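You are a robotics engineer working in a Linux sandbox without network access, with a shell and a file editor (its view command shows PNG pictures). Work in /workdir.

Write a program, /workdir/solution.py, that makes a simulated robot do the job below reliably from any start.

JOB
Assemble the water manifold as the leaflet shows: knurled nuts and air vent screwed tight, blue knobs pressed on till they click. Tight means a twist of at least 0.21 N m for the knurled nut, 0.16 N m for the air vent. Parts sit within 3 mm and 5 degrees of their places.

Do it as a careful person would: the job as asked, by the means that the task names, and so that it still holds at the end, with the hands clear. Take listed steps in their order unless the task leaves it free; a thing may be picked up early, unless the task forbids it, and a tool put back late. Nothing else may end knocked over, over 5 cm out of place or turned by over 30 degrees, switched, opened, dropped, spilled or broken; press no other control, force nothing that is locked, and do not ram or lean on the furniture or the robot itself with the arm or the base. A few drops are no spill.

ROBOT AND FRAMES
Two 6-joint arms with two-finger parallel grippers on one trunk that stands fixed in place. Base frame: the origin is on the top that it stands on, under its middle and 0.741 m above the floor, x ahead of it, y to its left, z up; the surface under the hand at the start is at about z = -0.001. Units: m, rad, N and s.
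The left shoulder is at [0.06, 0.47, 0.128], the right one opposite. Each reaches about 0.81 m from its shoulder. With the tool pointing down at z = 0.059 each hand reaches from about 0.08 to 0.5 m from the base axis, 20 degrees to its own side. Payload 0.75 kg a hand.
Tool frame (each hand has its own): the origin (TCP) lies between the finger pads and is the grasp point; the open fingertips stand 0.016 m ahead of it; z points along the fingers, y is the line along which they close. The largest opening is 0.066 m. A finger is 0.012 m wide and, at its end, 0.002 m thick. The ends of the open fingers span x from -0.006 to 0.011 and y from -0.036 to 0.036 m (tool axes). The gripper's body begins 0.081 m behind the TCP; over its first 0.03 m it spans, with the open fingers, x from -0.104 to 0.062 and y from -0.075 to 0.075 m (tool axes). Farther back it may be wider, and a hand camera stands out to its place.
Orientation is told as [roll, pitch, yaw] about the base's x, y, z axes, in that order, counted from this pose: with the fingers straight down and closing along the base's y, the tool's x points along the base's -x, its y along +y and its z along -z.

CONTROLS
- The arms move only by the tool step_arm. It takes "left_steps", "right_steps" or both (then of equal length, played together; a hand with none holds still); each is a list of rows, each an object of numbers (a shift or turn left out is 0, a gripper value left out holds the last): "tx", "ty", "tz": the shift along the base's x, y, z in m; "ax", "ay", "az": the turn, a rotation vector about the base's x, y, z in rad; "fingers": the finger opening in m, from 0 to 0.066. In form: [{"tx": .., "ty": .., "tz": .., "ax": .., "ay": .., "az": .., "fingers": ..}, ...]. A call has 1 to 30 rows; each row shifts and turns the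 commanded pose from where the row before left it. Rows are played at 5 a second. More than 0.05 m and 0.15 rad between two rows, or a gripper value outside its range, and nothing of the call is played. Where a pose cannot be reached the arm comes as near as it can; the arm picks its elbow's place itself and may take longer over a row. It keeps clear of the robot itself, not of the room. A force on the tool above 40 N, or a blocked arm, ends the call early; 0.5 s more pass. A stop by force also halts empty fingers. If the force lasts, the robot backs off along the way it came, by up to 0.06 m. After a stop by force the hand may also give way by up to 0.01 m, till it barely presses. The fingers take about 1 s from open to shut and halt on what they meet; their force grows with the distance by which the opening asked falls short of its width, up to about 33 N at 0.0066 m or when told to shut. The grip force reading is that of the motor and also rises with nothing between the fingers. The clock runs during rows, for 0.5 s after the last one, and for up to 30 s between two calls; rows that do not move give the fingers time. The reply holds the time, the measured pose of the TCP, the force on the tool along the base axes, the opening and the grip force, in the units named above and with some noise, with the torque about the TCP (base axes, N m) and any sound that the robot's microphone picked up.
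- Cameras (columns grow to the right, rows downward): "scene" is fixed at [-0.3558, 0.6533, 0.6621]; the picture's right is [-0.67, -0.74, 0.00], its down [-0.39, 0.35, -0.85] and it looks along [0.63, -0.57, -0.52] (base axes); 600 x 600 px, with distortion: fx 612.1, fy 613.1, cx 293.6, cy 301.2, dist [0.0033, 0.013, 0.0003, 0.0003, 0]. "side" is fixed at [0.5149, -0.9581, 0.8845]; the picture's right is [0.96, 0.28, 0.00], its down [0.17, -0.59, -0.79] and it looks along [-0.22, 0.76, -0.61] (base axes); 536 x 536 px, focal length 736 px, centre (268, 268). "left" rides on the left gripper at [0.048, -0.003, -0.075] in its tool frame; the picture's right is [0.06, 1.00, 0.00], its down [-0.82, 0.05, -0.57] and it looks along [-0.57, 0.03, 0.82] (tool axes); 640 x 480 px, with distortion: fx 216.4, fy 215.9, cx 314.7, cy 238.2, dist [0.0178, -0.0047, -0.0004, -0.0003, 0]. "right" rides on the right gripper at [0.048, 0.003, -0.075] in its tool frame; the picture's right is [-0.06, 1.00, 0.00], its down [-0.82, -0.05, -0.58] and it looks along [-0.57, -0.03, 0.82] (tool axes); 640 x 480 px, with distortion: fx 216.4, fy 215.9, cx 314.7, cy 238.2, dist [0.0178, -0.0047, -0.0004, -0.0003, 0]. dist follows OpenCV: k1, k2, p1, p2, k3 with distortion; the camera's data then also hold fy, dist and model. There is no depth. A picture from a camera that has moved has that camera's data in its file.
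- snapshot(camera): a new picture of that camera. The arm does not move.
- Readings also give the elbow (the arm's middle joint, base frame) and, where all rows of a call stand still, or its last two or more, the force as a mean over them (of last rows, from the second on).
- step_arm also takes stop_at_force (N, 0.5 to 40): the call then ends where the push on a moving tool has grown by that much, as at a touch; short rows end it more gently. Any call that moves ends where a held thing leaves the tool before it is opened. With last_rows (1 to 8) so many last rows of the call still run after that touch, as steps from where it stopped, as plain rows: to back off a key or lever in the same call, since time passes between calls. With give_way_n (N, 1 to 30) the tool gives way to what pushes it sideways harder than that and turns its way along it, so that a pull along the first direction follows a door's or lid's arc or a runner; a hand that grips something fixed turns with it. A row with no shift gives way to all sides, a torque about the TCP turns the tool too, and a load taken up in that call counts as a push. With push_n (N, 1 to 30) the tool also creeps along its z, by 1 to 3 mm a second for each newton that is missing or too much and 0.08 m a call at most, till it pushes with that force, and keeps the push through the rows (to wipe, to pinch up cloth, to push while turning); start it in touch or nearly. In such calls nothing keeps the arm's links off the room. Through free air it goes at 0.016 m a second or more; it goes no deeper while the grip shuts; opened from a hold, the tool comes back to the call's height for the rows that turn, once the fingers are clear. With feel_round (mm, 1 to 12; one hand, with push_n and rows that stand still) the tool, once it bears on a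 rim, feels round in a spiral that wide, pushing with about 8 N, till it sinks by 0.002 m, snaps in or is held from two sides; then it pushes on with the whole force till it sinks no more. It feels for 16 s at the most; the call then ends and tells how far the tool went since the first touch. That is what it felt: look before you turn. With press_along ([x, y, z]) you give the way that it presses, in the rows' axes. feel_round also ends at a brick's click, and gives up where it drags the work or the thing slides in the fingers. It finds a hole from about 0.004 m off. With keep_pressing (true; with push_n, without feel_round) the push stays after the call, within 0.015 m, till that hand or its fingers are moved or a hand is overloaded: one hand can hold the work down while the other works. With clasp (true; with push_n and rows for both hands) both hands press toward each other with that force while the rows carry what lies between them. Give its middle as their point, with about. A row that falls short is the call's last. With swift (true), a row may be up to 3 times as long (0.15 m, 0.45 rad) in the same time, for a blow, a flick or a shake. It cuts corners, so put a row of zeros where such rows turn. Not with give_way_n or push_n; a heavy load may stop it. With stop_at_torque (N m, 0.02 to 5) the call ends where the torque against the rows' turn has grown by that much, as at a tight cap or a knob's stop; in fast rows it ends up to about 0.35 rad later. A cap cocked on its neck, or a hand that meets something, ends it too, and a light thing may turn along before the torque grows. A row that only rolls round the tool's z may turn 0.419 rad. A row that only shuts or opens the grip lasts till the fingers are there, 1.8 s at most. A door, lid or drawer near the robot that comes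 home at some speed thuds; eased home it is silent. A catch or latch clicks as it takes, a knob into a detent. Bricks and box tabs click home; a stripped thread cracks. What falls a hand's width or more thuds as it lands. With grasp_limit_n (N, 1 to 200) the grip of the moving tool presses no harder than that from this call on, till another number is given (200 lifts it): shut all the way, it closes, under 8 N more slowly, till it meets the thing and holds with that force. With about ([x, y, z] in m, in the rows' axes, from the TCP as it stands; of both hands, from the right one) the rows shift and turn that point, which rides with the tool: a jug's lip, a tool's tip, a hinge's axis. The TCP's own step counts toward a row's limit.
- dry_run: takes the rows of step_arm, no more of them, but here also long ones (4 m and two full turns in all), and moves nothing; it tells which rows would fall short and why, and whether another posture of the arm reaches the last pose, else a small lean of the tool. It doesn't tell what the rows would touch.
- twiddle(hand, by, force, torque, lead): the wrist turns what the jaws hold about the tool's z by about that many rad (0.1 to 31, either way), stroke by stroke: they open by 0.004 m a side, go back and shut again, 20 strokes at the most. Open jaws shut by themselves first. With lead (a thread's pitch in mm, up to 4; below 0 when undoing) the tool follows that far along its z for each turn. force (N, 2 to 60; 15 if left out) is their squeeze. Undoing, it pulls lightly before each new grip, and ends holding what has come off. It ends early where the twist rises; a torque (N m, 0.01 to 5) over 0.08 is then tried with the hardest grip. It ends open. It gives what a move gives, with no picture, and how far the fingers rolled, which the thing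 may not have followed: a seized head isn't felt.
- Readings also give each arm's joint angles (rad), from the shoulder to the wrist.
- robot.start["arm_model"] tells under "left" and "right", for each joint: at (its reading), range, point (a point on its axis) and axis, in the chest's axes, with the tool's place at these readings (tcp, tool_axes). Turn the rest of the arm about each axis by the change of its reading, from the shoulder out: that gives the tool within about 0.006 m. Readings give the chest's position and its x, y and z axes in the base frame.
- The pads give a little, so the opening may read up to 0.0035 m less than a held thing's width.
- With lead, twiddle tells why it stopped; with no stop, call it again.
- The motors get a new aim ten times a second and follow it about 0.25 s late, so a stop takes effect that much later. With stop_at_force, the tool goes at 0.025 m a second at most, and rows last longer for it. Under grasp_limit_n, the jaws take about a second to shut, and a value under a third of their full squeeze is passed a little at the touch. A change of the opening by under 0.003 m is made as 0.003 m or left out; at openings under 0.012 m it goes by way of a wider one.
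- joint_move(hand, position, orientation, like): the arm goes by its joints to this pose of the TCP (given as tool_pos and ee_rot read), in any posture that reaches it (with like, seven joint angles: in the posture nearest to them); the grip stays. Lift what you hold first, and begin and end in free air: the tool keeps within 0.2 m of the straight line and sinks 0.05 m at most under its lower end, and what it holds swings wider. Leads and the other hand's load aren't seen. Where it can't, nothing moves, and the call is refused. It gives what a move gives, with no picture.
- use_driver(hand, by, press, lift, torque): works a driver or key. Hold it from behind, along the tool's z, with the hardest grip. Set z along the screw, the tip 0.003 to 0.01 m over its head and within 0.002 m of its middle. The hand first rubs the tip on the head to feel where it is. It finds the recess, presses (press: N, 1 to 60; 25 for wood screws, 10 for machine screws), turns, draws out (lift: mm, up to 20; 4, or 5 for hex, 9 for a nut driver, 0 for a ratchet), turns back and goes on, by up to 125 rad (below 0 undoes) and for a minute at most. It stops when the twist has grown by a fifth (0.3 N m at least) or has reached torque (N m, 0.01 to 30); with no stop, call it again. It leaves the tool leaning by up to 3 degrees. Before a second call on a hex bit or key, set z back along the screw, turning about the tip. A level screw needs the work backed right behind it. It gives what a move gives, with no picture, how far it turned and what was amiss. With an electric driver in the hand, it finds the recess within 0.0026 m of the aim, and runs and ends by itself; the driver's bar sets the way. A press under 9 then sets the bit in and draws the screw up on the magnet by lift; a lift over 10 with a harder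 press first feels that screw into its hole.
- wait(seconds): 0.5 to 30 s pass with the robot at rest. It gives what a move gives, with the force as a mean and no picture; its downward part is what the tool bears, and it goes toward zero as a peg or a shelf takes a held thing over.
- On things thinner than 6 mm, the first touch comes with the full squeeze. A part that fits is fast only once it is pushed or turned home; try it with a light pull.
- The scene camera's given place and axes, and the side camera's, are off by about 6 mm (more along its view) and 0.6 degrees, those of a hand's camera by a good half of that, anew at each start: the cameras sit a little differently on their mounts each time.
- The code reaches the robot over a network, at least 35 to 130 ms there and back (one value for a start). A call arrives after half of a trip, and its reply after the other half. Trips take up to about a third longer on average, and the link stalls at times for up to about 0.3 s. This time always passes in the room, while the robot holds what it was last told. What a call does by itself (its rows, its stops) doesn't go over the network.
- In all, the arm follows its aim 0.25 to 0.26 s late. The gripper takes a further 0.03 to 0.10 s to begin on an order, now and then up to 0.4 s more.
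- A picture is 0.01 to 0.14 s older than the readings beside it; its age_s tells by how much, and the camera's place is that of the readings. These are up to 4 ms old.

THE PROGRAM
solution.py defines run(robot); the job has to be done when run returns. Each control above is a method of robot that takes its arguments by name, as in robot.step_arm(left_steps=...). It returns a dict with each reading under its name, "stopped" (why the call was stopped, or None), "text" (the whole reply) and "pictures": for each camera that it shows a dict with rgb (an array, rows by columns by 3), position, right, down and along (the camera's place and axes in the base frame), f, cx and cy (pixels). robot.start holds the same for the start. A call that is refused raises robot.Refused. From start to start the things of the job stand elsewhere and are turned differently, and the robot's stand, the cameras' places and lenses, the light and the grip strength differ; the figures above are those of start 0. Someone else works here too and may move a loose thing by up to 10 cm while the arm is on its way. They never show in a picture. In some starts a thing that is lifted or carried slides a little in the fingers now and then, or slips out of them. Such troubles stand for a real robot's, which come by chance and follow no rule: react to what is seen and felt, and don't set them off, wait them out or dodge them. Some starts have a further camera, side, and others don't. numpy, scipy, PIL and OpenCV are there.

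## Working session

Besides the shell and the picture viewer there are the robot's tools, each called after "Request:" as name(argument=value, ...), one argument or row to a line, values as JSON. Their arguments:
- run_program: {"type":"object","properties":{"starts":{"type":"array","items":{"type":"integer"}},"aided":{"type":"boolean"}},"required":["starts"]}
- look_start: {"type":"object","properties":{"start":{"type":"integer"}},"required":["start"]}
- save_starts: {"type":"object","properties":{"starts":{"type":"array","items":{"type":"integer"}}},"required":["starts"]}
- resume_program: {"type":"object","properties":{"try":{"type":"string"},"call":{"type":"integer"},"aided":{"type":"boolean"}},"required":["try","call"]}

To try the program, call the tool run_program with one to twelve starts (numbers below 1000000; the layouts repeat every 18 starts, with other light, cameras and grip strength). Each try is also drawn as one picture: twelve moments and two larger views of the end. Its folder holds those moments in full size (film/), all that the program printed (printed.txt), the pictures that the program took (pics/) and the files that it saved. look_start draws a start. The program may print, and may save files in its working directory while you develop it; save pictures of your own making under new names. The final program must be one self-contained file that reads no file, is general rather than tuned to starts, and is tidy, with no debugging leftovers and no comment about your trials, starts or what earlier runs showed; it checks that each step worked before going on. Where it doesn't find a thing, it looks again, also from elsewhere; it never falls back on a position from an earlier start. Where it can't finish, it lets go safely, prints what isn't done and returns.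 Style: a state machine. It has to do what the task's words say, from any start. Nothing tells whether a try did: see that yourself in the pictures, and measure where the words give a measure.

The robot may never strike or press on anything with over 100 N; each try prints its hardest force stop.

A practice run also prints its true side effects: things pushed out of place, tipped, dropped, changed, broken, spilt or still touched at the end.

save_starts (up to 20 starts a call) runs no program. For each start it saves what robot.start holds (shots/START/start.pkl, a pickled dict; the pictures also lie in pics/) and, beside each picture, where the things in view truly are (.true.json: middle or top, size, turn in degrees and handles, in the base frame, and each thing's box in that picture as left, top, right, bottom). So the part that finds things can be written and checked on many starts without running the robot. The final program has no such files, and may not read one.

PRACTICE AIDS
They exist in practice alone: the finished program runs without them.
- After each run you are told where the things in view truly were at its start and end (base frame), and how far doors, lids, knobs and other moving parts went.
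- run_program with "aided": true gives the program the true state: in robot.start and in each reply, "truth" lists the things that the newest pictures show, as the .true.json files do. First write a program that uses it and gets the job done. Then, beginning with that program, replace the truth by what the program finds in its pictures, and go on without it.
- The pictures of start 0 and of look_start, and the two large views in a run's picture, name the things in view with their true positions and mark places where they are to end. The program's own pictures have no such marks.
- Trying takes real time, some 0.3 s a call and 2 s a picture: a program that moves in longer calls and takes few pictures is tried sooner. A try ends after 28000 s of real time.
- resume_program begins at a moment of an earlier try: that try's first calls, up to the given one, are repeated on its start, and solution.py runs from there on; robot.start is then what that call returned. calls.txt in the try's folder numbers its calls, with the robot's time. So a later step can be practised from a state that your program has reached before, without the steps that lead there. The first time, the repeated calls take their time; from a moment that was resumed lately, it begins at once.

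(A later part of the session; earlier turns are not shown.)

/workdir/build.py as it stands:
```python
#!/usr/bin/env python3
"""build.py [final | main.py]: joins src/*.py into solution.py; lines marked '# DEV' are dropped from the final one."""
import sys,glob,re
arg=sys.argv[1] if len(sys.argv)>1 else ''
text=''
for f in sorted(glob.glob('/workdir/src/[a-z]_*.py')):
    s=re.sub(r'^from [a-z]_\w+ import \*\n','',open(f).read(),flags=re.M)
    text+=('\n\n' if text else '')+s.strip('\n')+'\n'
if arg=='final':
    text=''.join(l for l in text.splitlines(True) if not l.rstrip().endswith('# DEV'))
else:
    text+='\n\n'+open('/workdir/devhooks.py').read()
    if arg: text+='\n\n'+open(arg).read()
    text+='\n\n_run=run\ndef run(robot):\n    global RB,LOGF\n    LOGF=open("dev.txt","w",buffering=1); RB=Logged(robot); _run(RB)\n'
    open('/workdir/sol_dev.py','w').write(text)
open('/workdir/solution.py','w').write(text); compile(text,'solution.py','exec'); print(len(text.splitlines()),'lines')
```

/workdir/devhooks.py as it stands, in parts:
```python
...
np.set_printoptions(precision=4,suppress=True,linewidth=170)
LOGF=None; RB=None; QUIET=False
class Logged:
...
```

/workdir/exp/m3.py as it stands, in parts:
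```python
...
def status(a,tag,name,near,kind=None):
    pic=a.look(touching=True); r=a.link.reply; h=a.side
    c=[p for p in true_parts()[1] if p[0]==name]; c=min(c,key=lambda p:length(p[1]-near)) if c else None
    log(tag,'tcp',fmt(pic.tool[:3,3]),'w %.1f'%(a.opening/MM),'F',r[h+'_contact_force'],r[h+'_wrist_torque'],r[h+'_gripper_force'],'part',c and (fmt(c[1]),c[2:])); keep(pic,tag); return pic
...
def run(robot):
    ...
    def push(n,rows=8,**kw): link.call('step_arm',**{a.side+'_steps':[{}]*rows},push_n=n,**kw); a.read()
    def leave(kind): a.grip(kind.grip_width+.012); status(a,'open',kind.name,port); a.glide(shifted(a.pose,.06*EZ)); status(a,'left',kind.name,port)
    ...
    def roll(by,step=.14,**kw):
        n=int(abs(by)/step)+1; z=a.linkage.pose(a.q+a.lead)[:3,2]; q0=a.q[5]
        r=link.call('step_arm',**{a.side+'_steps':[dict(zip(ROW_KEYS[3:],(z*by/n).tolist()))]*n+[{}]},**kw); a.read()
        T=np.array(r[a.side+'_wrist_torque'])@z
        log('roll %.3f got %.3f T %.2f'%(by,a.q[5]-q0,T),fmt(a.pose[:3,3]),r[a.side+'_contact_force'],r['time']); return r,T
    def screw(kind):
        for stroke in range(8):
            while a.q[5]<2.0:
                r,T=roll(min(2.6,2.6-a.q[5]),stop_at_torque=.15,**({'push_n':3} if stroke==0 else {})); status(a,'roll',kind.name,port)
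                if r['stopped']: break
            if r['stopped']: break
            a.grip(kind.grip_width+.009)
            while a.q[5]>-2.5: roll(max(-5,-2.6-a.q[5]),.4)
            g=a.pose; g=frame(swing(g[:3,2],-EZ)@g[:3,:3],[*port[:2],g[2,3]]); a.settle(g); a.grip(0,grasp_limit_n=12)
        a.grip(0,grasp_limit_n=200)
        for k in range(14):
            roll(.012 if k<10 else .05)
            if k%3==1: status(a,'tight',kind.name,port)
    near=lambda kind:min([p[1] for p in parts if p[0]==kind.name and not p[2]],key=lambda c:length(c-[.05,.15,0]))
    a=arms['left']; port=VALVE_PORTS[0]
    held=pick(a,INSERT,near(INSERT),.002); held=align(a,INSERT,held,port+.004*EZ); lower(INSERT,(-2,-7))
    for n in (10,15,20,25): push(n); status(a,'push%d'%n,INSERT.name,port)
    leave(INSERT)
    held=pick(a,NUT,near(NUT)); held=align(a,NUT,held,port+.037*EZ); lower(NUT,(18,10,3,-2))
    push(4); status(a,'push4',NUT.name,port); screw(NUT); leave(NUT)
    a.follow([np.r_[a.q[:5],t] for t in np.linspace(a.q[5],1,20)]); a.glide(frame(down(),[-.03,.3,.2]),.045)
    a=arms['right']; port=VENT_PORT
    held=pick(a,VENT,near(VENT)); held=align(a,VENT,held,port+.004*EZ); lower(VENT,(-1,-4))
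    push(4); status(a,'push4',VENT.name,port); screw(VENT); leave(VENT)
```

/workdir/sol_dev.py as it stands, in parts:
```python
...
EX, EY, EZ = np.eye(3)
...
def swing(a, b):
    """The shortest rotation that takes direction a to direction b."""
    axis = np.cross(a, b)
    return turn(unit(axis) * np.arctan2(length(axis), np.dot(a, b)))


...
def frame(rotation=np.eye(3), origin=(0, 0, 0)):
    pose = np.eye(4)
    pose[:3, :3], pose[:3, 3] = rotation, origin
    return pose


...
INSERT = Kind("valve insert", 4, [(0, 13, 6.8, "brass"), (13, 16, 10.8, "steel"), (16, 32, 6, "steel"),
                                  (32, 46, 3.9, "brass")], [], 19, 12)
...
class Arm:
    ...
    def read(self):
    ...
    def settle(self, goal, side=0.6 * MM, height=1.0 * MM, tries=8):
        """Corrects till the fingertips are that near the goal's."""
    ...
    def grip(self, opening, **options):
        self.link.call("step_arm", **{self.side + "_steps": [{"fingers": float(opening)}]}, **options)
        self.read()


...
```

```bash
cd /workdir; grep -v -e settle -e ' see ' runs/010_start5/dev.txt | cut -c1-200
```

```text
22 fit [-0.1 1.2 -22.8] 0.6525579247034768
30 grip tcp [31.8 63.6 35.2] w 11.5 F [6.3, -8.7, 0.2] [0.18, 0.08, 0.02] 33.0 part ('[30.0 63.0 23.0]', (1, -132.0))
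32 lift tcp [35.2 60.4 154.5] w 11.5 F [1.2, 0.3, -5.3] [-0.23, -0.12, -0.02] 33.3 part ('[33.0 60.0 142.0]', (0, -132.0))
43 over tcp [-67.7 100.1 103.2] w 11.5 F [1.6, -0.7, 1.8] [-0.19, -0.1, 0.0] 33.4 part ('[-70.0 100.0 91.0]', (1, -132.0))
47 over tcp [-67.9 100.0 103.1] w 11.5 F [0.5, -2.0, 2.3] [0.14, 0.09, 0.03] 33.3 part ('[-70.0 100.0 91.0]', (1, -132.0))
49 in-2 tcp [-67.6 100.5 96.3] w 11.5 F [1.3, -1.0, 2.4] [0.16, 0.18, 0.03] 33.1 part ('[-70.0 100.0 84.0]', (1, -132.0))
51 in-7 tcp [-67.5 100.0 94.9] w 11.5 F [0.3, -0.4, 6.4] [0.3, 0.15, 0.06] 32.5 part ('[-69.0 100.0 83.0]', (1, -132.0))
53 push10 tcp [-67.3 99.8 92.1] w 11.5 F [-0.8, 0.3, 12.3] [0.28, 0.21, 0.06] 33.2 part ('[-69.0 100.0 80.0]', (1, -132.0))
55 push15 tcp [-67.3 99.8 87.6] w 11.5 F [-1.0, 1.2, 16.0] [0.31, 0.31, 0.03] 33.1 part ('[-69.0 99.0 76.0]', (1, -132.0))
57 push20 tcp [-66.8 99.7 83.4] w 11.5 F [-3.9, 4.5, 21.1] [0.39, 0.31, 0.03] 33.0 part ('[-69.0 99.0 73.0]', (0, -131.0))
59 push25 tcp [-66.7 99.7 83.0] w 11.5 F [-3.2, 4.8, 26.4] [0.47, 0.38, 0.04] 33.1 part ('[-69.0 99.0 73.0]', (0, -131.0))
61 open tcp [-66.7 94.9 83.5] w 23.5 F [-2.4, -0.7, 16.2] [0.31, 0.26, 0.05] 0.2 part ('[-69.0 99.0 73.0]', (0, -132.0))
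63 left tcp [-66.4 99.7 132.3] w 24.6 F [-0.1, -1.2, -5.0] [-0.22, -0.11, -0.01] 0.1 part ('[-69.0 99.0 73.0]', (0, -132.0))
67 fit [-0.5 0.7 -7.3] 0.7266299920124001
77 grip tcp [123.6 120.8 19.8] w 30.8 F [6.3, -4.7, -0.2] [-0.1, -0.1, -0.01] 33.0 part ('[125.0 120.0 8.0]', (0, 36.0))
79 lift tcp [123.5 119.9 135.8] w 30.6 F [0.2, -0.1, -5.3] [-0.09, -0.25, -0.03] 33.5 part ('[125.0 119.0 123.0]', (1, 36.0))
90 over tcp [-70.6 100.4 121.6] w 30.6 F [-1.7, 3.7, -1.1] [-0.13, -0.05, -0.03] 33.3 part ('[-69.0 100.0 110.0]', (0, 36.0))
93 over tcp [-70.0 99.9 120.1] w 30.6 F [-0.8, 2.9, 0.6] [0.16, 0.16, 0.07] 32.9 part ('[-69.0 100.0 108.0]', (0, 37.0))
95 in18 tcp [-71.8 100.5 101.9] w 30.6 F [0.3, 0.4, 2.7] [0.13, 0.15, 0.01] 33.1 part ('[-70.0 100.0 90.0]', (0, 36.0))
97 in10 tcp [-71.2 100.9 92.7] w 30.6 F [1.1, -1.8, 3.4] [0.16, 0.15, 0.01] 32.7 part ('[-70.0 101.0 81.0]', (0, 36.0))
99 in3 tcp [-70.9 100.1 86.3] w 30.6 F [1.6, -2.5, 3.6] [0.19, 0.05, 0.02] 33.1 part ('[-69.0 100.0 75.0]', (0, 37.0))
101 in-2 tcp [-70.9 100.1 80.3] w 30.6 F [-1.8, 3.2, 3.4] [-0.25, -0.11, 0.1] 32.9 part ('[-69.0 100.0 68.0]', (0, 38.0))
103 push4 tcp [-70.9 100.1 80.3] w 30.6 F [-1.4, 2.4, 6.1] [-0.17, -0.1, 0.01] 32.8 part ('[-69.0 100.0 68.0]', (0, 38.0))
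104 roll 1.640 got -1.647 T -0.09 [-69.1 101.7 80.0] [0.0, 2.7, 6.6] 112.6
105 roll tcp [-69.4 101.4 80.0] w 30.4 F [0.0, 2.7, 6.6] [0.02, -0.11, 0.09] 33.5 part ('[-69.0 100.0 68.0]', (0, -53.0))
106    > step_arm {'left hand out of reach, approached as far as the arm can': 'row 18 (row 18: joint 6 at its end (1 is at the shoulder); short by 0.0 m and 0.087 rad)'}
106 roll 2.600 got -2.368 T -0.09 [-68.5 98.7 79.0] [0.5, 0.7, 6.4] 116.8
107 roll tcp [-68.8 98.8 79.2] w 30.4 F [0.5, 0.7, 6.4] [0.02, -0.12, 0.09] 32.6 part ('[-69.0 100.0 68.0]', (0, 173.0))
108    > step_arm {'left hand out of reach, approached as far as the arm can': 'row 1 (row 1: joint 6 at its end (1 is at the shoulder); short by 0.0 m and 0.14 rad)'}
108 roll 2.600 got -0.001 T -0.07 [-68.5 98.7 79.0] [1.7, 0.3, 5.5] 117.7
109 roll tcp [-68.8 98.8 79.2] w 30.4 F [1.7, 0.3, 5.5] [-0.17, -0.15, 0.06] 32.8 part ('[-69.0 100.0 68.0]', (0, 173.0))
110    > step_arm {'left hand out of reach, approached as far as the arm can': 'row 1 (row 1: joint 6 at its end (1 is at the shoulder); short by 0.0 m and 0.14 rad)'}
110 roll 2.600 got 0.000 T -0.09 [-68.6 98.7 79.0] [1.5, 0.3, 7.1] 118.6
111 roll tcp [-68.8 98.8 79.2] w 30.4 F [1.5, 0.3, 7.1] [-0.12, -0.18, 0.08] 32.6 part ('[-69.0 100.0 68.0]', (0, 173.0))
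112    > step_arm {'left hand out of reach, approached as far as the arm can': 'row 1 (row 1: joint 6 at its end (1 is at the shoulder); short by 0.0 m and 0.14 rad)'}
112 roll 2.600 got 0.000 T -0.07 [-68.6 98.7 79.0] [0.7, 0.4, 6.2] 119.4
113 roll tcp [-68.8 98.7 79.1] w 30.4 F [0.7, 0.4, 6.2] [-0.12, -0.16, 0.06] 33.1 part ('[-69.0 100.0 68.0]', (0, 173.0))
114    > step_arm {'left hand out of reach, approached as far as the arm can': 'row 1 (row 1: joint 6 at its end (1 is at the shoulder); short by 0.0 m and 0.14 rad)'}
114 roll 2.600 got 0.000 T -0.10 [-68.6 98.7 79.0] [0.4, 1.0, 7.1] 120.2
115 roll tcp [-68.8 98.7 79.1] w 30.4 F [0.4, 1.0, 7.1] [-0.17, -0.17, 0.09] 32.7 part ('[-70.0 100.0 68.0]', (0, 173.0))
116    > step_arm {'left hand out of reach, approached as far as the arm can': 'row 1 (row 1: joint 6 at its end (1 is at the shoulder); short by 0.0 m and 0.14 rad)'}
116 roll 2.600 got -0.000 T -0.09 [-68.6 98.8 79.0] [0.9, 0.2, 6.3] 121.1
117 roll tcp [-68.8 98.7 79.1] w 30.4 F [0.9, 0.2, 6.3] [-0.15, -0.15, 0.08] 33.0 part ('[-70.0 100.0 68.0]', (0, 173.0))
118    > step_arm {'left hand out of reach, approached as far as the arm can': 'row 1 (row 1: joint 6 at its end (1 is at the shoulder); short by 0.0 m and 0.14 rad)'}
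118 roll 2.600 got 0.000 T -0.06 [-68.6 98.8 79.0] [1.2, 0.7, 6.6] 121.9
119 roll tcp [-68.8 98.7 79.1] w 30.4 F [1.2, 0.7, 6.6] [-0.14, -0.19, 0.05] 32.6 part ('[-70.0 100.0 68.0]', (0, 173.0))
120    > step_arm {'left hand out of reach, approached as far as the arm can': 'row 1 (row 1: joint 6 at its end (1 is at the shoulder); short by 0.0 m and 0.14 rad)'}
120 roll 2.600 got 0.000 T -0.12 [-68.6 98.8 79.0] [0.9, 0.0, 7.3] 122.7
121 roll tcp [-68.8 98.7 79.1] w 30.4 F [0.9, 0.0, 7.3] [-0.09, -0.23, 0.11] 32.6 part ('[-70.0 100.0 68.0]', (0, 173.0))
122    > step_arm {'left hand out of reach, approached as far as the arm can': 'row 1 (row 1: joint 6 at its end (1 is at the shoulder); short by 0.0 m and 0.14 rad)'}
122 roll 2.600 got -0.001 T -0.08 [-68.6 98.8 79.0] [0.7, 0.2, 7.0] 123.6
123 roll tcp [-68.8 98.7 79.1] w 30.4 F [0.7, 0.2, 7.0] [-0.13, -0.16, 0.07] 32.8 part ('[-70.0 100.0 68.0]', (0, 173.0))
124    > step_arm {'left hand out of reach, approached as far as the arm can': 'row 1 (row 1: joint 6 at its end (1 is at the shoulder); short by 0.0 m and 0.14 rad)'}
124 roll 2.600 got 0.000 T -0.06 [-68.7 98.8 79.0] [1.5, 0.0, 6.7] 124.4
125 roll tcp [-68.8 98.7 79.1] w 30.4 F [1.5, 0.0, 6.7] [-0.1, -0.17, 0.05] 33.3 part ('[-70.0 100.0 68.0]', (0, 173.0))
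126    > step_arm {'left hand out of reach, approached as far as the arm can': 'row 1 (row 1: joint 6 at its end (1 is at the shoulder); short by 0.0 m and 0.14 rad)'}
126 roll 2.600 got 0.000 T -0.08 [-68.7 98.8 78.9] [1.7, 0.2, 6.8] 125.2
127 roll tcp [-68.8 98.7 79.0] w 30.4 F [1.7, 0.2, 6.8] [-0.11, -0.18, 0.07] 32.6 part ('[-70.0 100.0 68.0]', (0, 173.0))
128    > step_arm {'left hand out of reach, approached as far as the arm can': 'row 1 (row 1: joint 6 at its end (1 is at the shoulder); short by 0.0 m and 0.14 rad)'}
128 roll 2.600 got 0.000 T -0.08 [-68.7 98.8 78.9] [1.3, 0.1, 6.9] 126.1
129 roll tcp [-68.8 98.7 79.0] w 30.4 F [1.3, 0.1, 6.9] [-0.17, -0.2, 0.07] 32.8 part ('[-70.0 100.0 68.0]', (0, 173.0))
130    > step_arm {'left hand out of reach, approached as far as the arm can': 'row 1 (row 1: joint 6 at its end (1 is at the shoulder); short by 0.0 m and 0.14 rad)'}
130 roll 2.600 got 0.000 T -0.09 [-68.7 98.8 78.9] [1.2, -0.4, 5.2] 127.0
131 roll tcp [-68.8 98.7 79.0] w 30.4 F [1.2, -0.4, 5.2] [-0.16, -0.21, 0.08] 32.6 part ('[-70.0 100.0 68.0]', (0, 173.0))
132    > step_arm {'left hand out of reach, approached as far as the arm can': 'row 1 (row 1: joint 6 at its end (1 is at the shoulder); short by 0.0 m and 0.14 rad)'}
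132 roll 2.600 got 0.000 T -0.06 [-68.7 98.8 78.9] [2.1, 0.5, 6.2] 127.8
133 roll tcp [-68.8 98.7 79.0] w 30.4 F [2.1, 0.5, 6.2] [-0.16, -0.22, 0.05] 33.2 part ('[-70.0 100.0 68.0]', (0, 173.0))
134    > step_arm {'left hand out of reach, approached as far as the arm can': 'row 1 (row 1: joint 6 at its end (1 is at the shoulder); short by 0.0 m and 0.14 rad)'}
134 roll 2.600 got 0.000 T -0.06 [-68.7 98.8 78.9] [1.7, 0.7, 6.5] 128.6
135 roll tcp [-68.8 98.7 79.0] w 30.4 F [1.7, 0.7, 6.5] [-0.12, -0.2, 0.05] 32.6 part ('[-70.0 100.0 68.0]', (0, 173.0))
136    > step_arm {'left hand out of reach, approached as far as the arm can': 'row 1 (row 1: joint 6 at its end (1 is at the shoulder); short by 0.0 m and 0.14 rad)'}
136 roll 2.600 got 0.000 T -0.13 [-68.7 98.8 78.9] [0.9, 1.1, 5.9] 129.5
137 roll tcp [-68.8 98.7 79.0] w 30.4 F [0.9, 1.1, 5.9] [-0.12, -0.15, 0.12] 33.5 part ('[-70.0 100.0 68.0]', (0, 173.0))
138    > step_arm {'left hand out of reach, approached as far as the arm can': 'row 1 (row 1: joint 6 at its end (1 is at the shoulder); short by 0.0 m and 0.14 rad)'}
138 roll 2.600 got 0.000 T -0.08 [-68.7 98.8 78.9] [1.1, 0.7, 5.7] 130.3
139 roll tcp [-68.8 98.7 79.0] w 30.4 F [1.1, 0.7, 5.7] [-0.15, -0.17, 0.07] 33.0 part ('[-70.0 100.0 68.0]', (0, 173.0))
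140    > step_arm {'left hand out of reach, approached as far as the arm can': 'row 1 (row 1: joint 6 at its end (1 is at the shoulder); short by 0.0 m and 0.14 rad)'}
140 roll 2.600 got 0.000 T -0.06 [-68.8 98.8 78.8] [0.8, 0.3, 6.0] 131.1
141 roll tcp [-68.8 98.7 79.0] w 30.4 F [0.8, 0.3, 6.0] [-0.13, -0.2, 0.05] 32.2 part ('[-70.0 100.0 68.0]', (0, 173.0))
142    > step_arm {'left hand out of reach, approached as far as the arm can': 'row 1 (row 1: joint 6 at its end (1 is at the shoulder); short by 0.0 m and 0.14 rad)'}
142 roll 2.600 got -0.000 T -0.07 [-68.8 98.8 78.7] [1.8, 0.4, 5.8] 132.0
143 roll tcp [-68.8 98.7 78.9] w 30.4 F [1.8, 0.4, 5.8] [-0.1, -0.22, 0.06] 32.9 part ('[-70.0 100.0 68.0]', (0, 173.0))
144    > step_arm {'left hand out of reach, approached as far as the arm can': 'row 1 (row 1: joint 6 at its end (1 is at the shoulder); short by 0.0 m and 0.14 rad)'}
144 roll 2.600 got 0.000 T -0.06 [-68.8 98.8 78.7] [2.2, 0.0, 6.6] 132.8
145 roll tcp [-68.8 98.7 78.9] w 30.4 F [2.2, 0.0, 6.6] [-0.14, -0.16, 0.05] 33.1 part ('[-70.0 100.0 68.0]', (0, 173.0))
146    > step_arm {'left hand out of reach, approached as far as the arm can': 'row 1 (row 1: joint 6 at its end (1 is at the shoulder); short by 0.0 m and 0.14 rad)'}
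146 roll 2.600 got -0.000 T -0.09 [-68.8 98.9 78.7] [0.6, 0.5, 7.7] 133.7
147 roll tcp [-68.8 98.7 78.9] w 30.4 F [0.6, 0.5, 7.7] [-0.11, -0.2, 0.08] 32.7 part ('[-70.0 100.0 68.0]', (0, 173.0))
148    > step_arm {'left hand out of reach, approached as far as the arm can': 'row 1 (row 1: joint 6 at its end (1 is at the shoulder); short by 0.0 m and 0.14 rad)'}
148 roll 2.600 got 0.001 T -0.05 [-68.8 98.9 78.7] [1.3, 0.4, 6.7] 134.6
149 roll tcp [-68.8 98.7 78.9] w 30.4 F [1.3, 0.4, 6.7] [-0.09, -0.21, 0.04] 33.1 part ('[-70.0 100.0 68.0]', (0, 173.0))
150    > step_arm {'left hand out of reach, approached as far as the arm can': 'row 1 (row 1: joint 6 at its end (1 is at the shoulder); short by 0.0 m and 0.14 rad)'}
150 roll 2.600 got 0.000 T -0.06 [-68.8 98.9 78.7] [2.2, 0.6, 5.8] 135.4
151 roll tcp [-68.8 98.7 78.8] w 30.4 F [2.2, 0.6, 5.8] [-0.1, -0.22, 0.05] 33.5 part ('[-70.0 100.0 68.0]', (0, 173.0))
152    > step_arm {'left hand out of reach, approached as far as the arm can': 'row 1 (row 1: joint 6 at its end (1 is at the shoulder); short by 0.0 m and 0.14 rad)'}
152 roll 2.600 got 0.000 T -0.06 [-68.8 98.9 78.6] [1.2, 0.5, 6.1] 136.2
153 roll tcp [-68.8 98.7 78.8] w 30.4 F [1.2, 0.5, 6.1] [-0.1, -0.21, 0.05] 33.2 part ('[-70.0 100.0 68.0]', (0, 173.0))
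154    > step_arm {'left hand out of reach, approached as far as the arm can': 'row 1 (row 1: joint 6 at its end (1 is at the shoulder); short by 0.0 m and 0.14 rad)'}
154 roll 2.600 got 0.000 T -0.09 [-68.8 98.9 78.6] [0.4, -0.8, 6.7] 137.0
155 roll tcp [-68.8 98.7 78.8] w 30.4 F [0.4, -0.8, 6.7] [-0.09, -0.18, 0.08] 33.1 part ('[-70.0 100.0 68.0]', (0, 173.0))
156    > step_arm {'left hand out of reach, approached as far as the arm can': 'row 1 (row 1: joint 6 at its end (1 is at the shoulder); short by 0.0 m and 0.14 rad)'}
156 roll 2.600 got 0.000 T -0.05 [-68.8 98.9 78.6] [1.7, -0.3, 6.9] 137.9
157 roll tcp [-68.8 98.7 78.8] w 30.4 F [1.7, -0.3, 6.9] [-0.09, -0.17, 0.04] 33.0 part ('[-70.0 100.0 68.0]', (0, 173.0))
158    > step_arm {'left hand out of reach, approached as far as the arm can': 'row 1 (row 1: joint 6 at its end (1 is at the shoulder); short by 0.0 m and 0.14 rad)'}
158 roll 2.600 got -0.001 T -0.08 [-68.9 98.9 78.6] [0.4, 1.2, 6.0] 138.7
159 roll tcp [-68.8 98.7 78.8] w 30.4 F [0.4, 1.2, 6.0] [-0.18, -0.19, 0.07] 32.6 part ('[-70.0 100.0 68.0]', (0, 173.0))
160    > step_arm {'left hand out of reach, approached as far as the arm can': 'row 1 (row 1: joint 6 at its end (1 is at the shoulder); short by 0.0 m and 0.14 rad)'}
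160 roll 2.600 got 0.000 T -0.03 [-68.9 98.9 78.6] [0.9, 0.5, 6.4] 139.6
161 roll tcp [-68.8 98.7 78.8] w 30.4 F [0.9, 0.5, 6.4] [-0.19, -0.2, 0.02] 32.5 part ('[-70.0 100.0 68.0]', (0, 173.0))
162    > step_arm {'left hand out of reach, approached as far as the arm can': 'row 1 (row 1: joint 6 at its end (1 is at the shoulder); short by 0.0 m and 0.14 rad)'}
162 roll 2.600 got 0.000 T -0.04 [-68.9 98.9 78.6] [0.8, 1.7, 6.7] 140.4
163 roll tcp [-68.8 98.7 78.8] w 30.4 F [0.8, 1.7, 6.7] [-0.19, -0.22, 0.02] 33.1 part ('[-70.0 100.0 68.0]', (0, 173.0))
164    > step_arm {'left hand out of reach, approached as far as the arm can': 'row 1 (row 1: joint 6 at its end (1 is at the shoulder); short by 0.0 m and 0.14 rad)'}
164 roll 2.600 got 0.000 T -0.08 [-68.9 98.9 78.6] [0.4, 0.4, 5.8] 141.2
165 roll tcp [-68.8 98.7 78.8] w 30.4 F [0.4, 0.4, 5.8] [-0.14, -0.19, 0.07] 32.6 part ('[-70.0 100.0 68.0]', (0, 173.0))
166    > step_arm {'left hand out of reach, approached as far as the arm can': 'row 1 (row 1: joint 6 at its end (1 is at the shoulder); short by 0.0 m and 0.14 rad)'}
166 roll 2.600 got 0.000 T -0.03 [-68.9 98.9 78.6] [0.2, 1.2, 7.3] 142.1
167 roll tcp [-68.8 98.7 78.8] w 30.4 F [0.2, 1.2, 7.3] [-0.14, -0.2, 0.02] 32.9 part ('[-70.0 100.0 68.0]', (0, 173.0))
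168    > step_arm {'left hand out of reach, approached as far as the arm can': 'row 1 (row 1: joint 6 at its end (1 is at the shoulder); short by 0.0 m and 0.14 rad)'}
168 roll 2.600 got 0.000 T -0.08 [-68.9 98.9 78.6] [-0.1, 0.1, 6.5] 142.9
169 roll tcp [-68.8 98.7 78.8] w 30.4 F [-0.1, 0.1, 6.5] [-0.19, -0.18, 0.07] 32.6 part ('[-70.0 100.0 68.0]', (0, 173.0))
170    > step_arm {'left hand out of reach, approached as far as the arm can': 'row 1 (row 1: joint 6 at its end (1 is at the shoulder); short by 0.0 m and 0.14 rad)'}
170 roll 2.600 got 0.000 T -0.06 [-68.9 98.9 78.6] [0.2, -0.6, 6.5] 143.8
171 roll tcp [-68.8 98.7 78.8] w 30.4 F [0.2, -0.6, 6.5] [-0.16, -0.17, 0.05] 33.3 part ('[-70.0 100.0 68.0]', (0, 173.0))
172    > step_arm {'left hand out of reach, approached as far as the arm can': 'row 1 (row 1: joint 6 at its end (1 is at the shoulder); short by 0.0 m and 0.14 rad)'}
< truncated lines 127-27674 >
....4 98.5 73.9] w 29.9 F [-0.1, 0.1, 4.1] [0.03, -0.04, 0.05] 33.1 part ('[-73.0 102.0 68.0]', (0, 175.0))
18538    > step_arm {'left hand out of reach, approached as far as the arm can': 'row 1 (row 1: joint 6 at its end (1 is at the shoulder); short by 0.0 m and 0.14 rad)'}
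18538 roll 2.600 got 0.000 T -0.00 [-72.0 100.7 74.0] [0.1, -0.6, 3.2] 7932.4
18539 roll tcp [-69.4 98.5 73.9] w 29.9 F [0.1, -0.6, 3.2] [0.0, -0.03, 0.0] 32.5 part ('[-73.0 102.0 68.0]', (0, 175.0))
18540    > step_arm {'left hand out of reach, approached as far as the arm can': 'row 1 (row 1: joint 6 at its end (1 is at the shoulder); short by 0.0 m and 0.14 rad)'}
18540 roll 2.600 got 0.000 T -0.03 [-72.0 100.7 74.0] [0.3, -0.2, 3.9] 7933.2
18541 roll tcp [-69.4 98.5 73.9] w 29.9 F [0.3, -0.2, 3.9] [0.03, -0.04, 0.03] 32.9 part ('[-73.0 102.0 68.0]', (0, 175.0))
18542    > step_arm {'left hand out of reach, approached as far as the arm can': 'row 1 (row 1: joint 6 at its end (1 is at the shoulder); short by 0.0 m and 0.14 rad)'}
18542 roll 2.600 got 0.000 T -0.01 [-72.0 100.7 74.0] [0.4, 1.4, 3.7] 7934.1
18543 roll tcp [-69.4 98.5 73.9] w 29.9 F [0.4, 1.4, 3.7] [0.07, -0.02, 0.01] 32.7 part ('[-73.0 102.0 68.0]', (0, 175.0))
18544    > step_arm {'left hand out of reach, approached as far as the arm can': 'row 1 (row 1: joint 6 at its end (1 is at the shoulder); short by 0.0 m and 0.14 rad)'}
18544 roll 2.600 got 0.000 T -0.04 [-72.0 100.7 74.0] [-0.3, 1.7, 2.7] 7935.0
18545 roll tcp [-69.4 98.5 73.9] w 29.9 F [-0.3, 1.7, 2.7] [0.03, -0.05, 0.04] 33.7 part ('[-73.0 102.0 68.0]', (0, 175.0))
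18546    > step_arm {'left hand out of reach, approached as far as the arm can': 'row 1 (row 1: joint 6 at its end (1 is at the shoulder); short by 0.0 m and 0.14 rad)'}
18546 roll 2.600 got 0.000 T 0.03 [-72.0 100.7 74.0] [-1.4, 0.3, 3.8] 7935.8
18547 roll tcp [-69.4 98.5 73.9] w 29.9 F [-1.4, 0.3, 3.8] [0.03, -0.06, -0.03] 32.8 part ('[-73.0 102.0 68.0]', (0, 175.0))
18548    > step_arm {'left hand out of reach, approached as far as the arm can': 'row 1 (row 1: joint 6 at its end (1 is at the shoulder); short by 0.0 m and 0.14 rad)'}
18548 roll 2.600 got 0.000 T -0.02 [-72.0 100.7 74.0] [-0.8, 0.3, 3.8] 7936.7
18549 roll tcp [-69.4 98.5 73.9] w 29.9 F [-0.8, 0.3, 3.8] [0.01, -0.03, 0.02] 32.7 part ('[-73.0 102.0 68.0]', (0, 175.0))
18550    > step_arm {'left hand out of reach, approached as far as the arm can': 'row 1 (row 1: joint 6 at its end (1 is at the shoulder); short by 0.0 m and 0.14 rad)'}
18550 roll 2.600 got 0.000 T -0.00 [-72.0 100.7 74.0] [0.0, 1.2, 3.9] 7937.5
18551 roll tcp [-69.4 98.5 73.8] w 29.9 F [0.0, 1.2, 3.9] [0.06, -0.03, 0.0] 33.3 part ('[-73.0 102.0 68.0]', (0, 175.0))
18552    > step_arm {'left hand out of reach, approached as far as the arm can': 'row 1 (row 1: joint 6 at its end (1 is at the shoulder); short by 0.0 m and 0.14 rad)'}
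18552 roll 2.600 got 0.000 T -0.02 [-72.0 100.7 74.0] [-0.6, 0.1, 3.9] 7938.4
18553 roll tcp [-69.4 98.5 73.9] w 29.9 F [-0.6, 0.1, 3.9] [0.02, -0.07, 0.02] 33.1 part ('[-73.0 102.0 68.0]', (0, 175.0))
18554    > step_arm {'left hand out of reach, approached as far as the arm can': 'row 1 (row 1: joint 6 at its end (1 is at the shoulder); short by 0.0 m and 0.14 rad)'}
18554 roll 2.600 got 0.000 T -0.05 [-72.0 100.7 74.0] [-1.0, 0.5, 3.9] 7939.2
18555 roll tcp [-69.4 98.5 73.9] w 29.9 F [-1.0, 0.5, 3.9] [0.01, -0.04, 0.05] 33.2 part ('[-73.0 102.0 68.0]', (0, 175.0))
18556    > step_arm {'left hand out of reach, approached as far as the arm can': 'row 1 (row 1: joint 6 at its end (1 is at the shoulder); short by 0.0 m and 0.14 rad)'}
18556 roll 2.600 got 0.000 T -0.01 [-72.0 100.7 74.0] [-0.2, 0.6, 4.1] 7940.1
18557 roll tcp [-69.4 98.5 73.9] w 29.9 F [-0.2, 0.6, 4.1] [0.0, -0.05, 0.01] 32.9 part ('[-73.0 102.0 68.0]', (0, 175.0))
18558    > step_arm {'left hand out of reach, approached as far as the arm can': 'row 1 (row 1: joint 6 at its end (1 is at the shoulder); short by 0.0 m and 0.14 rad)'}
18558 roll 2.600 got 0.000 T 0.01 [-72.0 100.7 74.0] [0.0, 0.2, 3.3] 7940.9
18559 roll tcp [-69.4 98.5 73.9] w 29.9 F [0.0, 0.2, 3.3] [0.01, -0.06, -0.01] 32.9 part ('[-73.0 102.0 68.0]', (0, 175.0))
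18560    > step_arm {'left hand out of reach, approached as far as the arm can': 'row 1 (row 1: joint 6 at its end (1 is at the shoulder); short by 0.0 m and 0.14 rad)'}
18560 roll 2.600 got 0.000 T -0.03 [-72.0 100.7 74.0] [-0.7, 0.6, 3.3] 7941.7
18561 roll tcp [-69.4 98.5 73.9] w 29.9 F [-0.7, 0.6, 3.3] [0.05, -0.03, 0.03] 33.2 part ('[-73.0 102.0 68.0]', (0, 175.0))
18562    > step_arm {'left hand out of reach, approached as far as the arm can': 'row 1 (row 1: joint 6 at its end (1 is at the shoulder); short by 0.0 m and 0.14 rad)'}
18562 roll 2.600 got 0.000 T -0.01 [-72.0 100.7 74.0] [-1.3, 1.0, 4.5] 7942.6
18563 roll tcp [-69.4 98.5 73.9] w 29.9 F [-1.3, 1.0, 4.5] [0.02, -0.06, 0.01] 32.9 part ('[-73.0 102.0 68.0]', (0, 175.0))
18564    > step_arm {'left hand out of reach, approached as far as the arm can': 'row 1 (row 1: joint 6 at its end (1 is at the shoulder); short by 0.0 m and 0.14 rad)'}
18564 roll 2.600 got 0.000 T -0.00 [-72.0 100.7 74.0] [-0.8, 0.6, 3.0] 7943.4
18565 roll tcp [-69.4 98.5 73.9] w 29.9 F [-0.8, 0.6, 3.0] [0.01, -0.04, 0.0] 32.5 part ('[-73.0 102.0 68.0]', (0, 175.0))
18566    > step_arm {'left hand out of reach, approached as far as the arm can': 'row 1 (row 1: joint 6 at its end (1 is at the shoulder); short by 0.0 m and 0.14 rad)'}
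18566 roll 2.600 got 0.000 T -0.00 [-72.0 100.7 74.0] [-0.5, 0.1, 3.3] 7944.3
18567 roll tcp [-69.4 98.5 73.9] w 29.9 F [-0.5, 0.1, 3.3] [0.03, -0.01, 0.0] 33.5 part ('[-73.0 102.0 68.0]', (0, 175.0))
18568    > step_arm {'left hand out of reach, approached as far as the arm can': 'row 1 (row 1: joint 6 at its end (1 is at the shoulder); short by 0.0 m and 0.14 rad)'}
18568 roll 2.600 got 0.000 T -0.01 [-72.0 100.7 74.0] [-0.5, 0.4, 4.1] 7945.1
18569 roll tcp [-69.4 98.5 73.9] w 29.9 F [-0.5, 0.4, 4.1] [0.03, -0.06, 0.01] 32.7 part ('[-73.0 102.0 68.0]', (0, 175.0))
18570    > step_arm {'left hand out of reach, approached as far as the arm can': 'row 1 (row 1: joint 6 at its end (1 is at the shoulder); short by 0.0 m and 0.14 rad)'}
18570 roll 2.600 got 0.000 T 0.02 [-72.0 100.7 74.0] [0.1, 0.9, 3.9] 7945.9
18571 roll tcp [-69.4 98.5 73.9] w 29.9 F [0.1, 0.9, 3.9] [0.03, 0.0, -0.02] 32.5 part ('[-73.0 102.0 68.0]', (0, 175.0))
18572    > step_arm {'left hand out of reach, approached as far as the arm can': 'row 1 (row 1: joint 6 at its end (1 is at the shoulder); short by 0.0 m and 0.14 rad)'}
18572 roll 2.600 got 0.000 T -0.03 [-72.0 100.7 74.0] [-0.2, 0.6, 4.4] 7946.8
18573 roll tcp [-69.4 98.5 73.9] w 29.9 F [-0.2, 0.6, 4.4] [0.03, -0.03, 0.03] 32.5 part ('[-73.0 102.0 68.0]', (0, 175.0))
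18574    > step_arm {'left hand out of reach, approached as far as the arm can': 'row 1 (row 1: joint 6 at its end (1 is at the shoulder); short by 0.0 m and 0.14 rad)'}
18574 roll 2.600 got 0.000 T -0.01 [-72.0 100.7 74.0] [-0.4, 0.3, 3.1] 7947.6
18575 roll tcp [-69.4 98.5 73.9] w 29.9 F [-0.4, 0.3, 3.1] [0.04, -0.04, 0.01] 33.3 part ('[-73.0 102.0 68.0]', (0, 175.0))
18576    > step_arm {'left hand out of reach, approached as far as the arm can': 'row 1 (row 1: joint 6 at its end (1 is at the shoulder); short by 0.0 m and 0.14 rad)'}
18576 roll 2.600 got 0.000 T -0.02 [-72.0 100.7 74.0] [-1.2, 1.4, 4.0] 7948.5
18577 roll tcp [-69.4 98.5 73.9] w 29.9 F [-1.2, 1.4, 4.0] [0.05, -0.03, 0.02] 32.4 part ('[-73.0 102.0 68.0]', (0, 175.0))
18578    > step_arm {'left hand out of reach, approached as far as the arm can': 'row 1 (row 1: joint 6 at its end (1 is at the shoulder); short by 0.0 m and 0.14 rad)'}
18578 roll 2.600 got 0.000 T 0.01 [-72.0 100.7 74.0] [-0.6, 1.1, 4.5] 7949.3
18579 roll tcp [-69.4 98.5 73.9] w 29.9 F [-0.6, 1.1, 4.5] [0.04, -0.05, -0.01] 32.9 part ('[-73.0 102.0 68.0]', (0, 175.0))
18580    > step_arm {'left hand out of reach, approached as far as the arm can': 'row 1 (row 1: joint 6 at its end (1 is at the shoulder); short by 0.0 m and 0.14 rad)'}
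18580 roll 2.600 got 0.000 T -0.02 [-72.0 100.7 74.0] [-0.1, -0.1, 4.2] 7950.2
18581 roll tcp [-69.4 98.5 73.9] w 29.9 F [-0.1, -0.1, 4.2] [0.0, -0.04, 0.02] 32.8 part ('[-73.0 102.0 68.0]', (0, 175.0))
18582    > step_arm {'left hand out of reach, approached as far as the arm can': 'row 1 (row 1: joint 6 at its end (1 is at the shoulder); short by 0.0 m and 0.14 rad)'}
18582 roll 2.600 got 0.000 T 0.03 [-72.0 100.7 74.0] [-1.0, 0.6, 3.8] 7951.0
18583 roll tcp [-69.4 98.5 73.9] w 29.9 F [-1.0, 0.6, 3.8] [0.05, -0.07, -0.03] 33.4 part ('[-73.0 102.0 68.0]', (0, 175.0))
18584    > step_arm {'left hand out of reach, approached as far as the arm can': 'row 1 (row 1: joint 6 at its end (1 is at the shoulder); short by 0.0 m and 0.14 rad)'}
18584 roll 2.600 got 0.000 T 0.02 [-72.0 100.7 74.0] [-1.2, 0.6, 3.6] 7951.9
18585 roll tcp [-69.4 98.5 73.9] w 29.9 F [-1.2, 0.6, 3.6] [0.02, -0.04, -0.02] 33.1 part ('[-73.0 102.0 68.0]', (0, 175.0))
18586    > step_arm {'left hand out of reach, approached as far as the arm can': 'row 1 (row 1: joint 6 at its end (1 is at the shoulder); short by 0.0 m and 0.14 rad)'}
18586 roll 2.600 got 0.000 T -0.04 [-72.0 100.7 74.0] [-1.2, 1.5, 4.1] 7952.7
18587 roll tcp [-69.4 98.5 73.9] w 29.9 F [-1.2, 1.5, 4.1] [0.05, -0.03, 0.04] 33.0 part ('[-73.0 102.0 68.0]', (0, 175.0))
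18588    > step_arm {'left hand out of reach, approached as far as the arm can': 'row 1 (row 1: joint 6 at its end (1 is at the shoulder); short by 0.0 m and 0.14 rad)'}
18588 roll 2.600 got 0.000 T -0.05 [-72.0 100.7 74.0] [-1.4, 1.3, 3.8] 7953.6
18589 roll tcp [-69.4 98.5 73.9] w 29.9 F [-1.4, 1.3, 3.8] [0.03, -0.04, 0.05] 33.1 part ('[-73.0 102.0 68.0]', (0, 175.0))
18590    > step_arm {'left hand out of reach, approached as far as the arm can': 'row 1 (row 1: joint 6 at its end (1 is at the shoulder); short by 0.0 m and 0.14 rad)'}
18590 roll 2.600 got 0.000 T -0.00 [-72.0 100.7 74.0] [-0.3, 0.5, 3.4] 7954.4
18591 roll tcp [-69.4 98.5 73.9] w 29.9 F [-0.3, 0.5, 3.4] [0.04, -0.08, 0.0] 33.0 part ('[-73.0 102.0 68.0]', (0, 175.0))
18592    > step_arm {'left hand out of reach, approached as far as the arm can': 'row 1 (row 1: joint 6 at its end (1 is at the shoulder); short by 0.0 m and 0.14 rad)'}
18592 roll 2.600 got 0.000 T -0.00 [-72.0 100.7 74.0] [-0.5, 1.3, 4.1] 7955.2
18593 roll tcp [-69.4 98.5 73.9] w 29.9 F [-0.5, 1.3, 4.1] [0.02, -0.03, 0.0] 32.8 part ('[-73.0 102.0 68.0]', (0, 175.0))
18594    > step_arm {'left hand out of reach, approached as far as the arm can': 'row 1 (row 1: joint 6 at its end (1 is at the shoulder); short by 0.0 m and 0.14 rad)'}
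18594 roll 2.600 got 0.000 T -0.00 [-72.0 100.7 74.0] [-0.3, 0.1, 3.2] 7956.0
18595 roll tcp [-69.4 98.5 73.9] w 29.9 F [-0.3, 0.1, 3.2] [0.02, -0.02, 0.0] 32.3 part ('[-73.0 102.0 68.0]', (0, 175.0))
18596    > step_arm {'left hand out of reach, approached as far as the arm can': 'row 1 (row 1: joint 6 at its end (1 is at the shoulder); short by 0.0 m and 0.14 rad)'}
18596 roll 2.600 got 0.000 T -0.03 [-72.0 100.7 74.0] [-0.1, -0.2, 3.4] 7956.9
18597 roll tcp [-69.4 98.5 73.9] w 29.9 F [-0.1, -0.2, 3.4] [0.04, -0.07, 0.03] 32.3 part ('[-73.0 102.0 68.0]', (0, 175.0))
18598    > step_arm {'left hand out of reach, approached as far as the arm can': 'row 1 (row 1: joint 6 at its end (1 is at the shoulder); short by 0.0 m and 0.14 rad)'}
18598 roll 2.600 got 0.000 T -0.01 [-72.0 100.7 74.0] [0.2, -0.1, 3.4] 7957.7
18599 roll tcp [-69.4 98.5 73.9] w 29.9 F [0.2, -0.1, 3.4] [0.03, -0.04, 0.01] 33.0 part ('[-73.0 102.0 68.0]', (0, 175.0))
18600    > step_arm {'left hand out of reach, approached as far as the arm can': 'row 1 (row 1: joint 6 at its end (1 is at the shoulder); short by 0.0 m and 0.14 rad)'}
18600 roll 2.600 got 0.000 T -0.03 [-72.0 100.7 74.0] [-0.3, 0.9, 4.1] 7958.6
18601 roll tcp [-69.4 98.5 73.9] w 29.9 F [-0.3, 0.9, 4.1] [0.03, -0.05, 0.03] 33.0 part ('[-73.0 102.0 68.0]', (0, 175.0))
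18602    > step_arm {'left hand out of reach, approached as far as the arm can': 'row 1 (row 1: joint 6 at its end (1 is at the shoulder); short by 0.0 m and 0.14 rad)'}
18602 roll 2.600 got 0.000 T 0.01 [-72.0 100.7 74.0] [-0.6, 0.6, 3.3] 7959.4
18603 roll tcp [-69.4 98.5 73.9] w 29.9 F [-0.6, 0.6, 3.3] [0.0, -0.03, -0.01] 33.1 part ('[-73.0 102.0 68.0]', (0, 175.0))
18604    > step_arm {'left hand out of reach, approached as far as the arm can': 'row 1 (row 1: joint 6 at its end (1 is at the shoulder); short by 0.0 m and 0.14 rad)'}
18604 roll 2.600 got 0.000 T -0.01 [-72.0 100.7 74.0] [0.0, 0.7, 3.7] 7960.3
18605 roll tcp [-69.4 98.5 73.9] w 29.9 F [0.0, 0.7, 3.7] [0.01, -0.06, 0.01] 32.4 part ('[-73.0 102.0 68.0]', (0, 175.0))
18606    > step_arm {'left hand out of reach, approached as far as the arm can': 'row 1 (row 1: joint 6 at its end (1 is at the shoulder); short by 0.0 m and 0.14 rad)'}
18606 roll 2.600 got 0.000 T -0.01 [-72.0 100.7 74.0] [-0.5, 0.3, 3.8] 7961.1
18607 roll tcp [-69.4 98.5 73.9] w 29.9 F [-0.5, 0.3, 3.8] [0.06, -0.05, 0.01] 33.0 part ('[-73.0 102.0 68.0]', (0, 175.0))
18608    > step_arm {'left hand out of reach, approached as far as the arm can': 'row 1 (row 1: joint 6 at its end (1 is at the shoulder); short by 0.0 m and 0.14 rad)'}
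18608 roll 2.600 got 0.000 T 0.01 [-72.0 100.7 74.0] [-0.3, 0.6, 3.4] 7961.9
18609 roll tcp [-69.4 98.5 73.9] w 29.9 F [-0.3, 0.6, 3.4] [0.01, -0.03, -0.01] 32.6 part ('[-73.0 102.0 68.0]', (0, 175.0))
18610    > step_arm {'left hand out of reach, approached as far as the arm can': 'row 1 (row 1: joint 6 at its end (1 is at the shoulder); short by 0.0 m and 0.14 rad)'}
18610 roll 2.600 got 0.000 T -0.01 [-72.0 100.7 74.0] [-1.0, 1.0, 4.1] 7962.8
18611 roll tcp [-69.4 98.5 73.8] w 29.9 F [-1.0, 1.0, 4.1] [0.03, -0.07, 0.01] 32.7 part ('[-73.0 102.0 68.0]', (0, 175.0))
18612    > step_arm {'left hand out of reach, approached as far as the arm can': 'row 1 (row 1: joint 6 at its end (1 is at the shoulder); short by 0.0 m and 0.14 rad)'}
18612 roll 2.600 got 0.000 T -0.01 [-72.0 100.7 74.0] [-1.0, 0.6, 3.3] 7963.8
18613 roll tcp [-69.4 98.5 73.8] w 29.9 F [-1.0, 0.6, 3.3] [0.03, -0.03, 0.01] 33.5 part ('[-73.0 102.0 68.0]', (0, 175.0))
18614    > step_arm {'left hand out of reach, approached as far as the arm can': 'row 1 (row 1: joint 6 at its end (1 is at the shoulder); short by 0.0 m and 0.14 rad)'}
18614 roll 2.600 got 0.000 T -0.03 [-72.0 100.7 74.0] [-0.8, 0.6, 4.0] 7964.6
18615 roll tcp [-69.4 98.5 73.9] w 29.9 F [-0.8, 0.6, 4.0] [0.04, -0.07, 0.03] 33.2 part ('[-73.0 102.0 68.0]', (0, 175.0))
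18616    > step_arm {'left hand out of reach, approached as far as the arm can': 'row 1 (row 1: joint 6 at its end (1 is at the shoulder); short by 0.0 m and 0.14 rad)'}
18616 roll 2.600 got 0.000 T 0.01 [-72.0 100.7 74.0] [-0.3, 0.1, 3.4] 7965.4
18617 roll tcp [-69.4 98.5 73.9] w 29.9 F [-0.3, 0.1, 3.4] [0.01, -0.03, -0.01] 32.4 part ('[-73.0 102.0 68.0]', (0, 175.0))
```

```bash
cd /workdir && du -sh runs/010_start5; df -h . | tail -1; rm -rf runs/010_start5/pics runs/010_start5/dbg runs/010_start5/log.pkl runs/010_start5/dev.txt
python3 - <<'E'
s=open('devhooks.py').read()
s=s.replace("LOGF=None; RB=None; QUIET=False","LOGF=None; RB=None; QUIET=False; MAXCALLS=2600; MAXSECS=1800; _T0=_time.time()")
s=s.replace("            s._n+=1\n","            s._n+=1\n            if s._n>MAXCALLS or _time.time()-_T0>MAXSECS: print('WATCHDOG',s._n,flush=True); _os._exit(3)\n")
open('devhooks.py','w').write(s)
s=open('exp/m3.py').read()
i=s.index("    def screw"); j=s.index("    near=lambda")
s=s[:i]+'''    def screw(kind):
        for stroke in range(6):
            for part in range(3):
                if a.q[5]<-2.4: break
                r,T=roll(min(2.6,a.q[5]+2.6),stop_at_torque=.15,**({'push_n':3} if stroke<2 else {})); status(a,'roll',kind.name,port)
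                if r['stopped']: break
            if r['stopped']: break
            a.grip(kind.grip_width+.009); a.lead=a.lead*0
            roll(a.q[5]-2.6,.4)
            g=a.pose; g=frame(swing(g[:3,2],-EZ)@g[:3,:3],[*port[:2],g[2,3]]); a.settle(g,tries=4); a.grip(0,grasp_limit_n=12)
        a.grip(0,grasp_limit_n=200)
        for k in range(14):
            roll(.012 if k<10 else .05)
            if k%4==1: status(a,'tight',kind.name,port)
'''+s[j:]
s=s.replace("    leave(INSERT)","    push(1); leave(INSERT)").replace("for n in (10,15,20,25)","for n in (22,)")
s+="MAXCALLS=420; MAXSECS=600\n"
open('exp/m3.py','w').write(s)
E
python3 build.py exp/m3.py
```

```text
3.6G	runs/010_start5
/dev/vda        252G  5.3G   76G   7% /
771 lines
```

Request:
run_program(
  starts=[5],
  aided=true,
)

```text
start 5: the program crashed; ended at 248 s after 222 calls; force stops 0; side effects: none; picture: runs/011_start5/film.png
truly, at the start (base frame, m): valve insert middle [0.18, 0.317, 0.015], turned 38.0 degrees; valve insert middle [0.209, 0.257, 0.023], turned 122.0 degrees; valve insert middle [0.302, 0.319, 0.023], turned -90.0 degrees; valve insert middle [0.371, 0.126, 0.023], turned -132.0 degrees; knurled nut middle [0.392, 0.301, 0.008], turned 17.0 degrees; valve knob middle [0.259, -0.142, 0.01], turned 71.0 degrees; knurled nut middle [0.466, 0.184, 0.008], turned 36.0 degrees; valve knob middle [0.34, -0.181, 0.01], turned -90.0 degrees; knurled nut middle [0.506, 0.069, 0.004], turned -9.0 degrees; valve knob middle [0.361, 0.025, 0.01], turned -75.0 degrees; knurled nut middle [0.476, -0.087, 0.008], turned 52.0 degrees; valve knob middle [0.44, 0.085, 0.01], turned 93.0 degrees; air vent middle [0.425, -0.182, 0.027], turned -90.0 degrees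; manifold bar middle [0.271, 0.063, 0.032], turned -90.0 degrees; water manifold board middle [0.341, 0.064, 0.0], turned -90.0 degrees; water manifold leaflet middle [0.651, 0.312, 0.125], turned -94.0 degrees
truly, at the end (base frame, m): valve insert middle [0.18, 0.317, 0.015], turned 38.0 degrees; valve insert middle [0.209, 0.257, 0.023], turned 122.0 degrees; valve insert middle [0.302, 0.319, 0.023], turned -90.0 degrees; valve insert middle [0.263, 0.176, 0.075], turned -158.0 degrees; knurled nut middle [0.392, 0.301, 0.008], turned 17.0 degrees; valve knob middle [0.226, -0.198, 0.01], turned 62.0 degrees; knurled nut middle [0.263, 0.175, 0.066], turned -43.0 degrees; valve knob middle [0.34, -0.181, 0.01], turned -90.0 degrees; knurled nut middle [0.506, 0.069, 0.004], turned -9.0 degrees; valve knob middle [0.361, 0.025, 0.01], turned -75.0 degrees; knurled nut middle [0.476, -0.087, 0.008], turned 52.0 degrees; valve knob middle [0.44, 0.085, 0.01], turned 93.0 degrees; air vent middle [0.369, -0.096, 0.015], turned 180.0 degrees; manifold bar middle [0.266, 0.074, 0.032], turned -89.0 degrees; water manifold board middle [0.341, 0.064, 0.0], turned -90.0 degrees; water manifold leaflet middle [0.651, 0.312, 0.125], turned -94.0 degrees
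Traceback (most recent call last):
  File "solution.py", line 771, in run
    LOGF=open("dev.txt","w",buffering=1); RB=Logged(robot); _run(RB)
                                                            ~~~~^^^^
  File "solution.py", line 764, in run
    push(4); status(a,'push4',VENT.name,port); screw(VENT); leave(VENT)
                                               ~~~~~^^^^^^
  File "solution.py", line 749, in screw
    g=a.pose; g=frame(swing(g[:3,2],-EZ)@g[:3,:3],[*port[:2],g[2,3]]); a.settle(g,tries=4); a.grip(0,grasp_limit_n=12)
                                                                       ~~~~~~~~^^^^^^^^^^^
  File "solution.py", line 622, in settle
    self.glide(goal)
    ~~~~~~~~~~^^^^^^
  File "solution.py", line 613, in glide
    self.follow(self.line(self.q, goal, pace))
    ~~~~~~~~~~~^^^^^^^^^^^^^^^^^^^^^^^^^^^^^^^
  File "solution.py", line 594, in follow
    raise Trouble(f"the {self.side} arm did not get through ({reply['stopped'] or 'out of reach'})")
<run_path>.Trouble: the right arm did not get through (out of reach)
```

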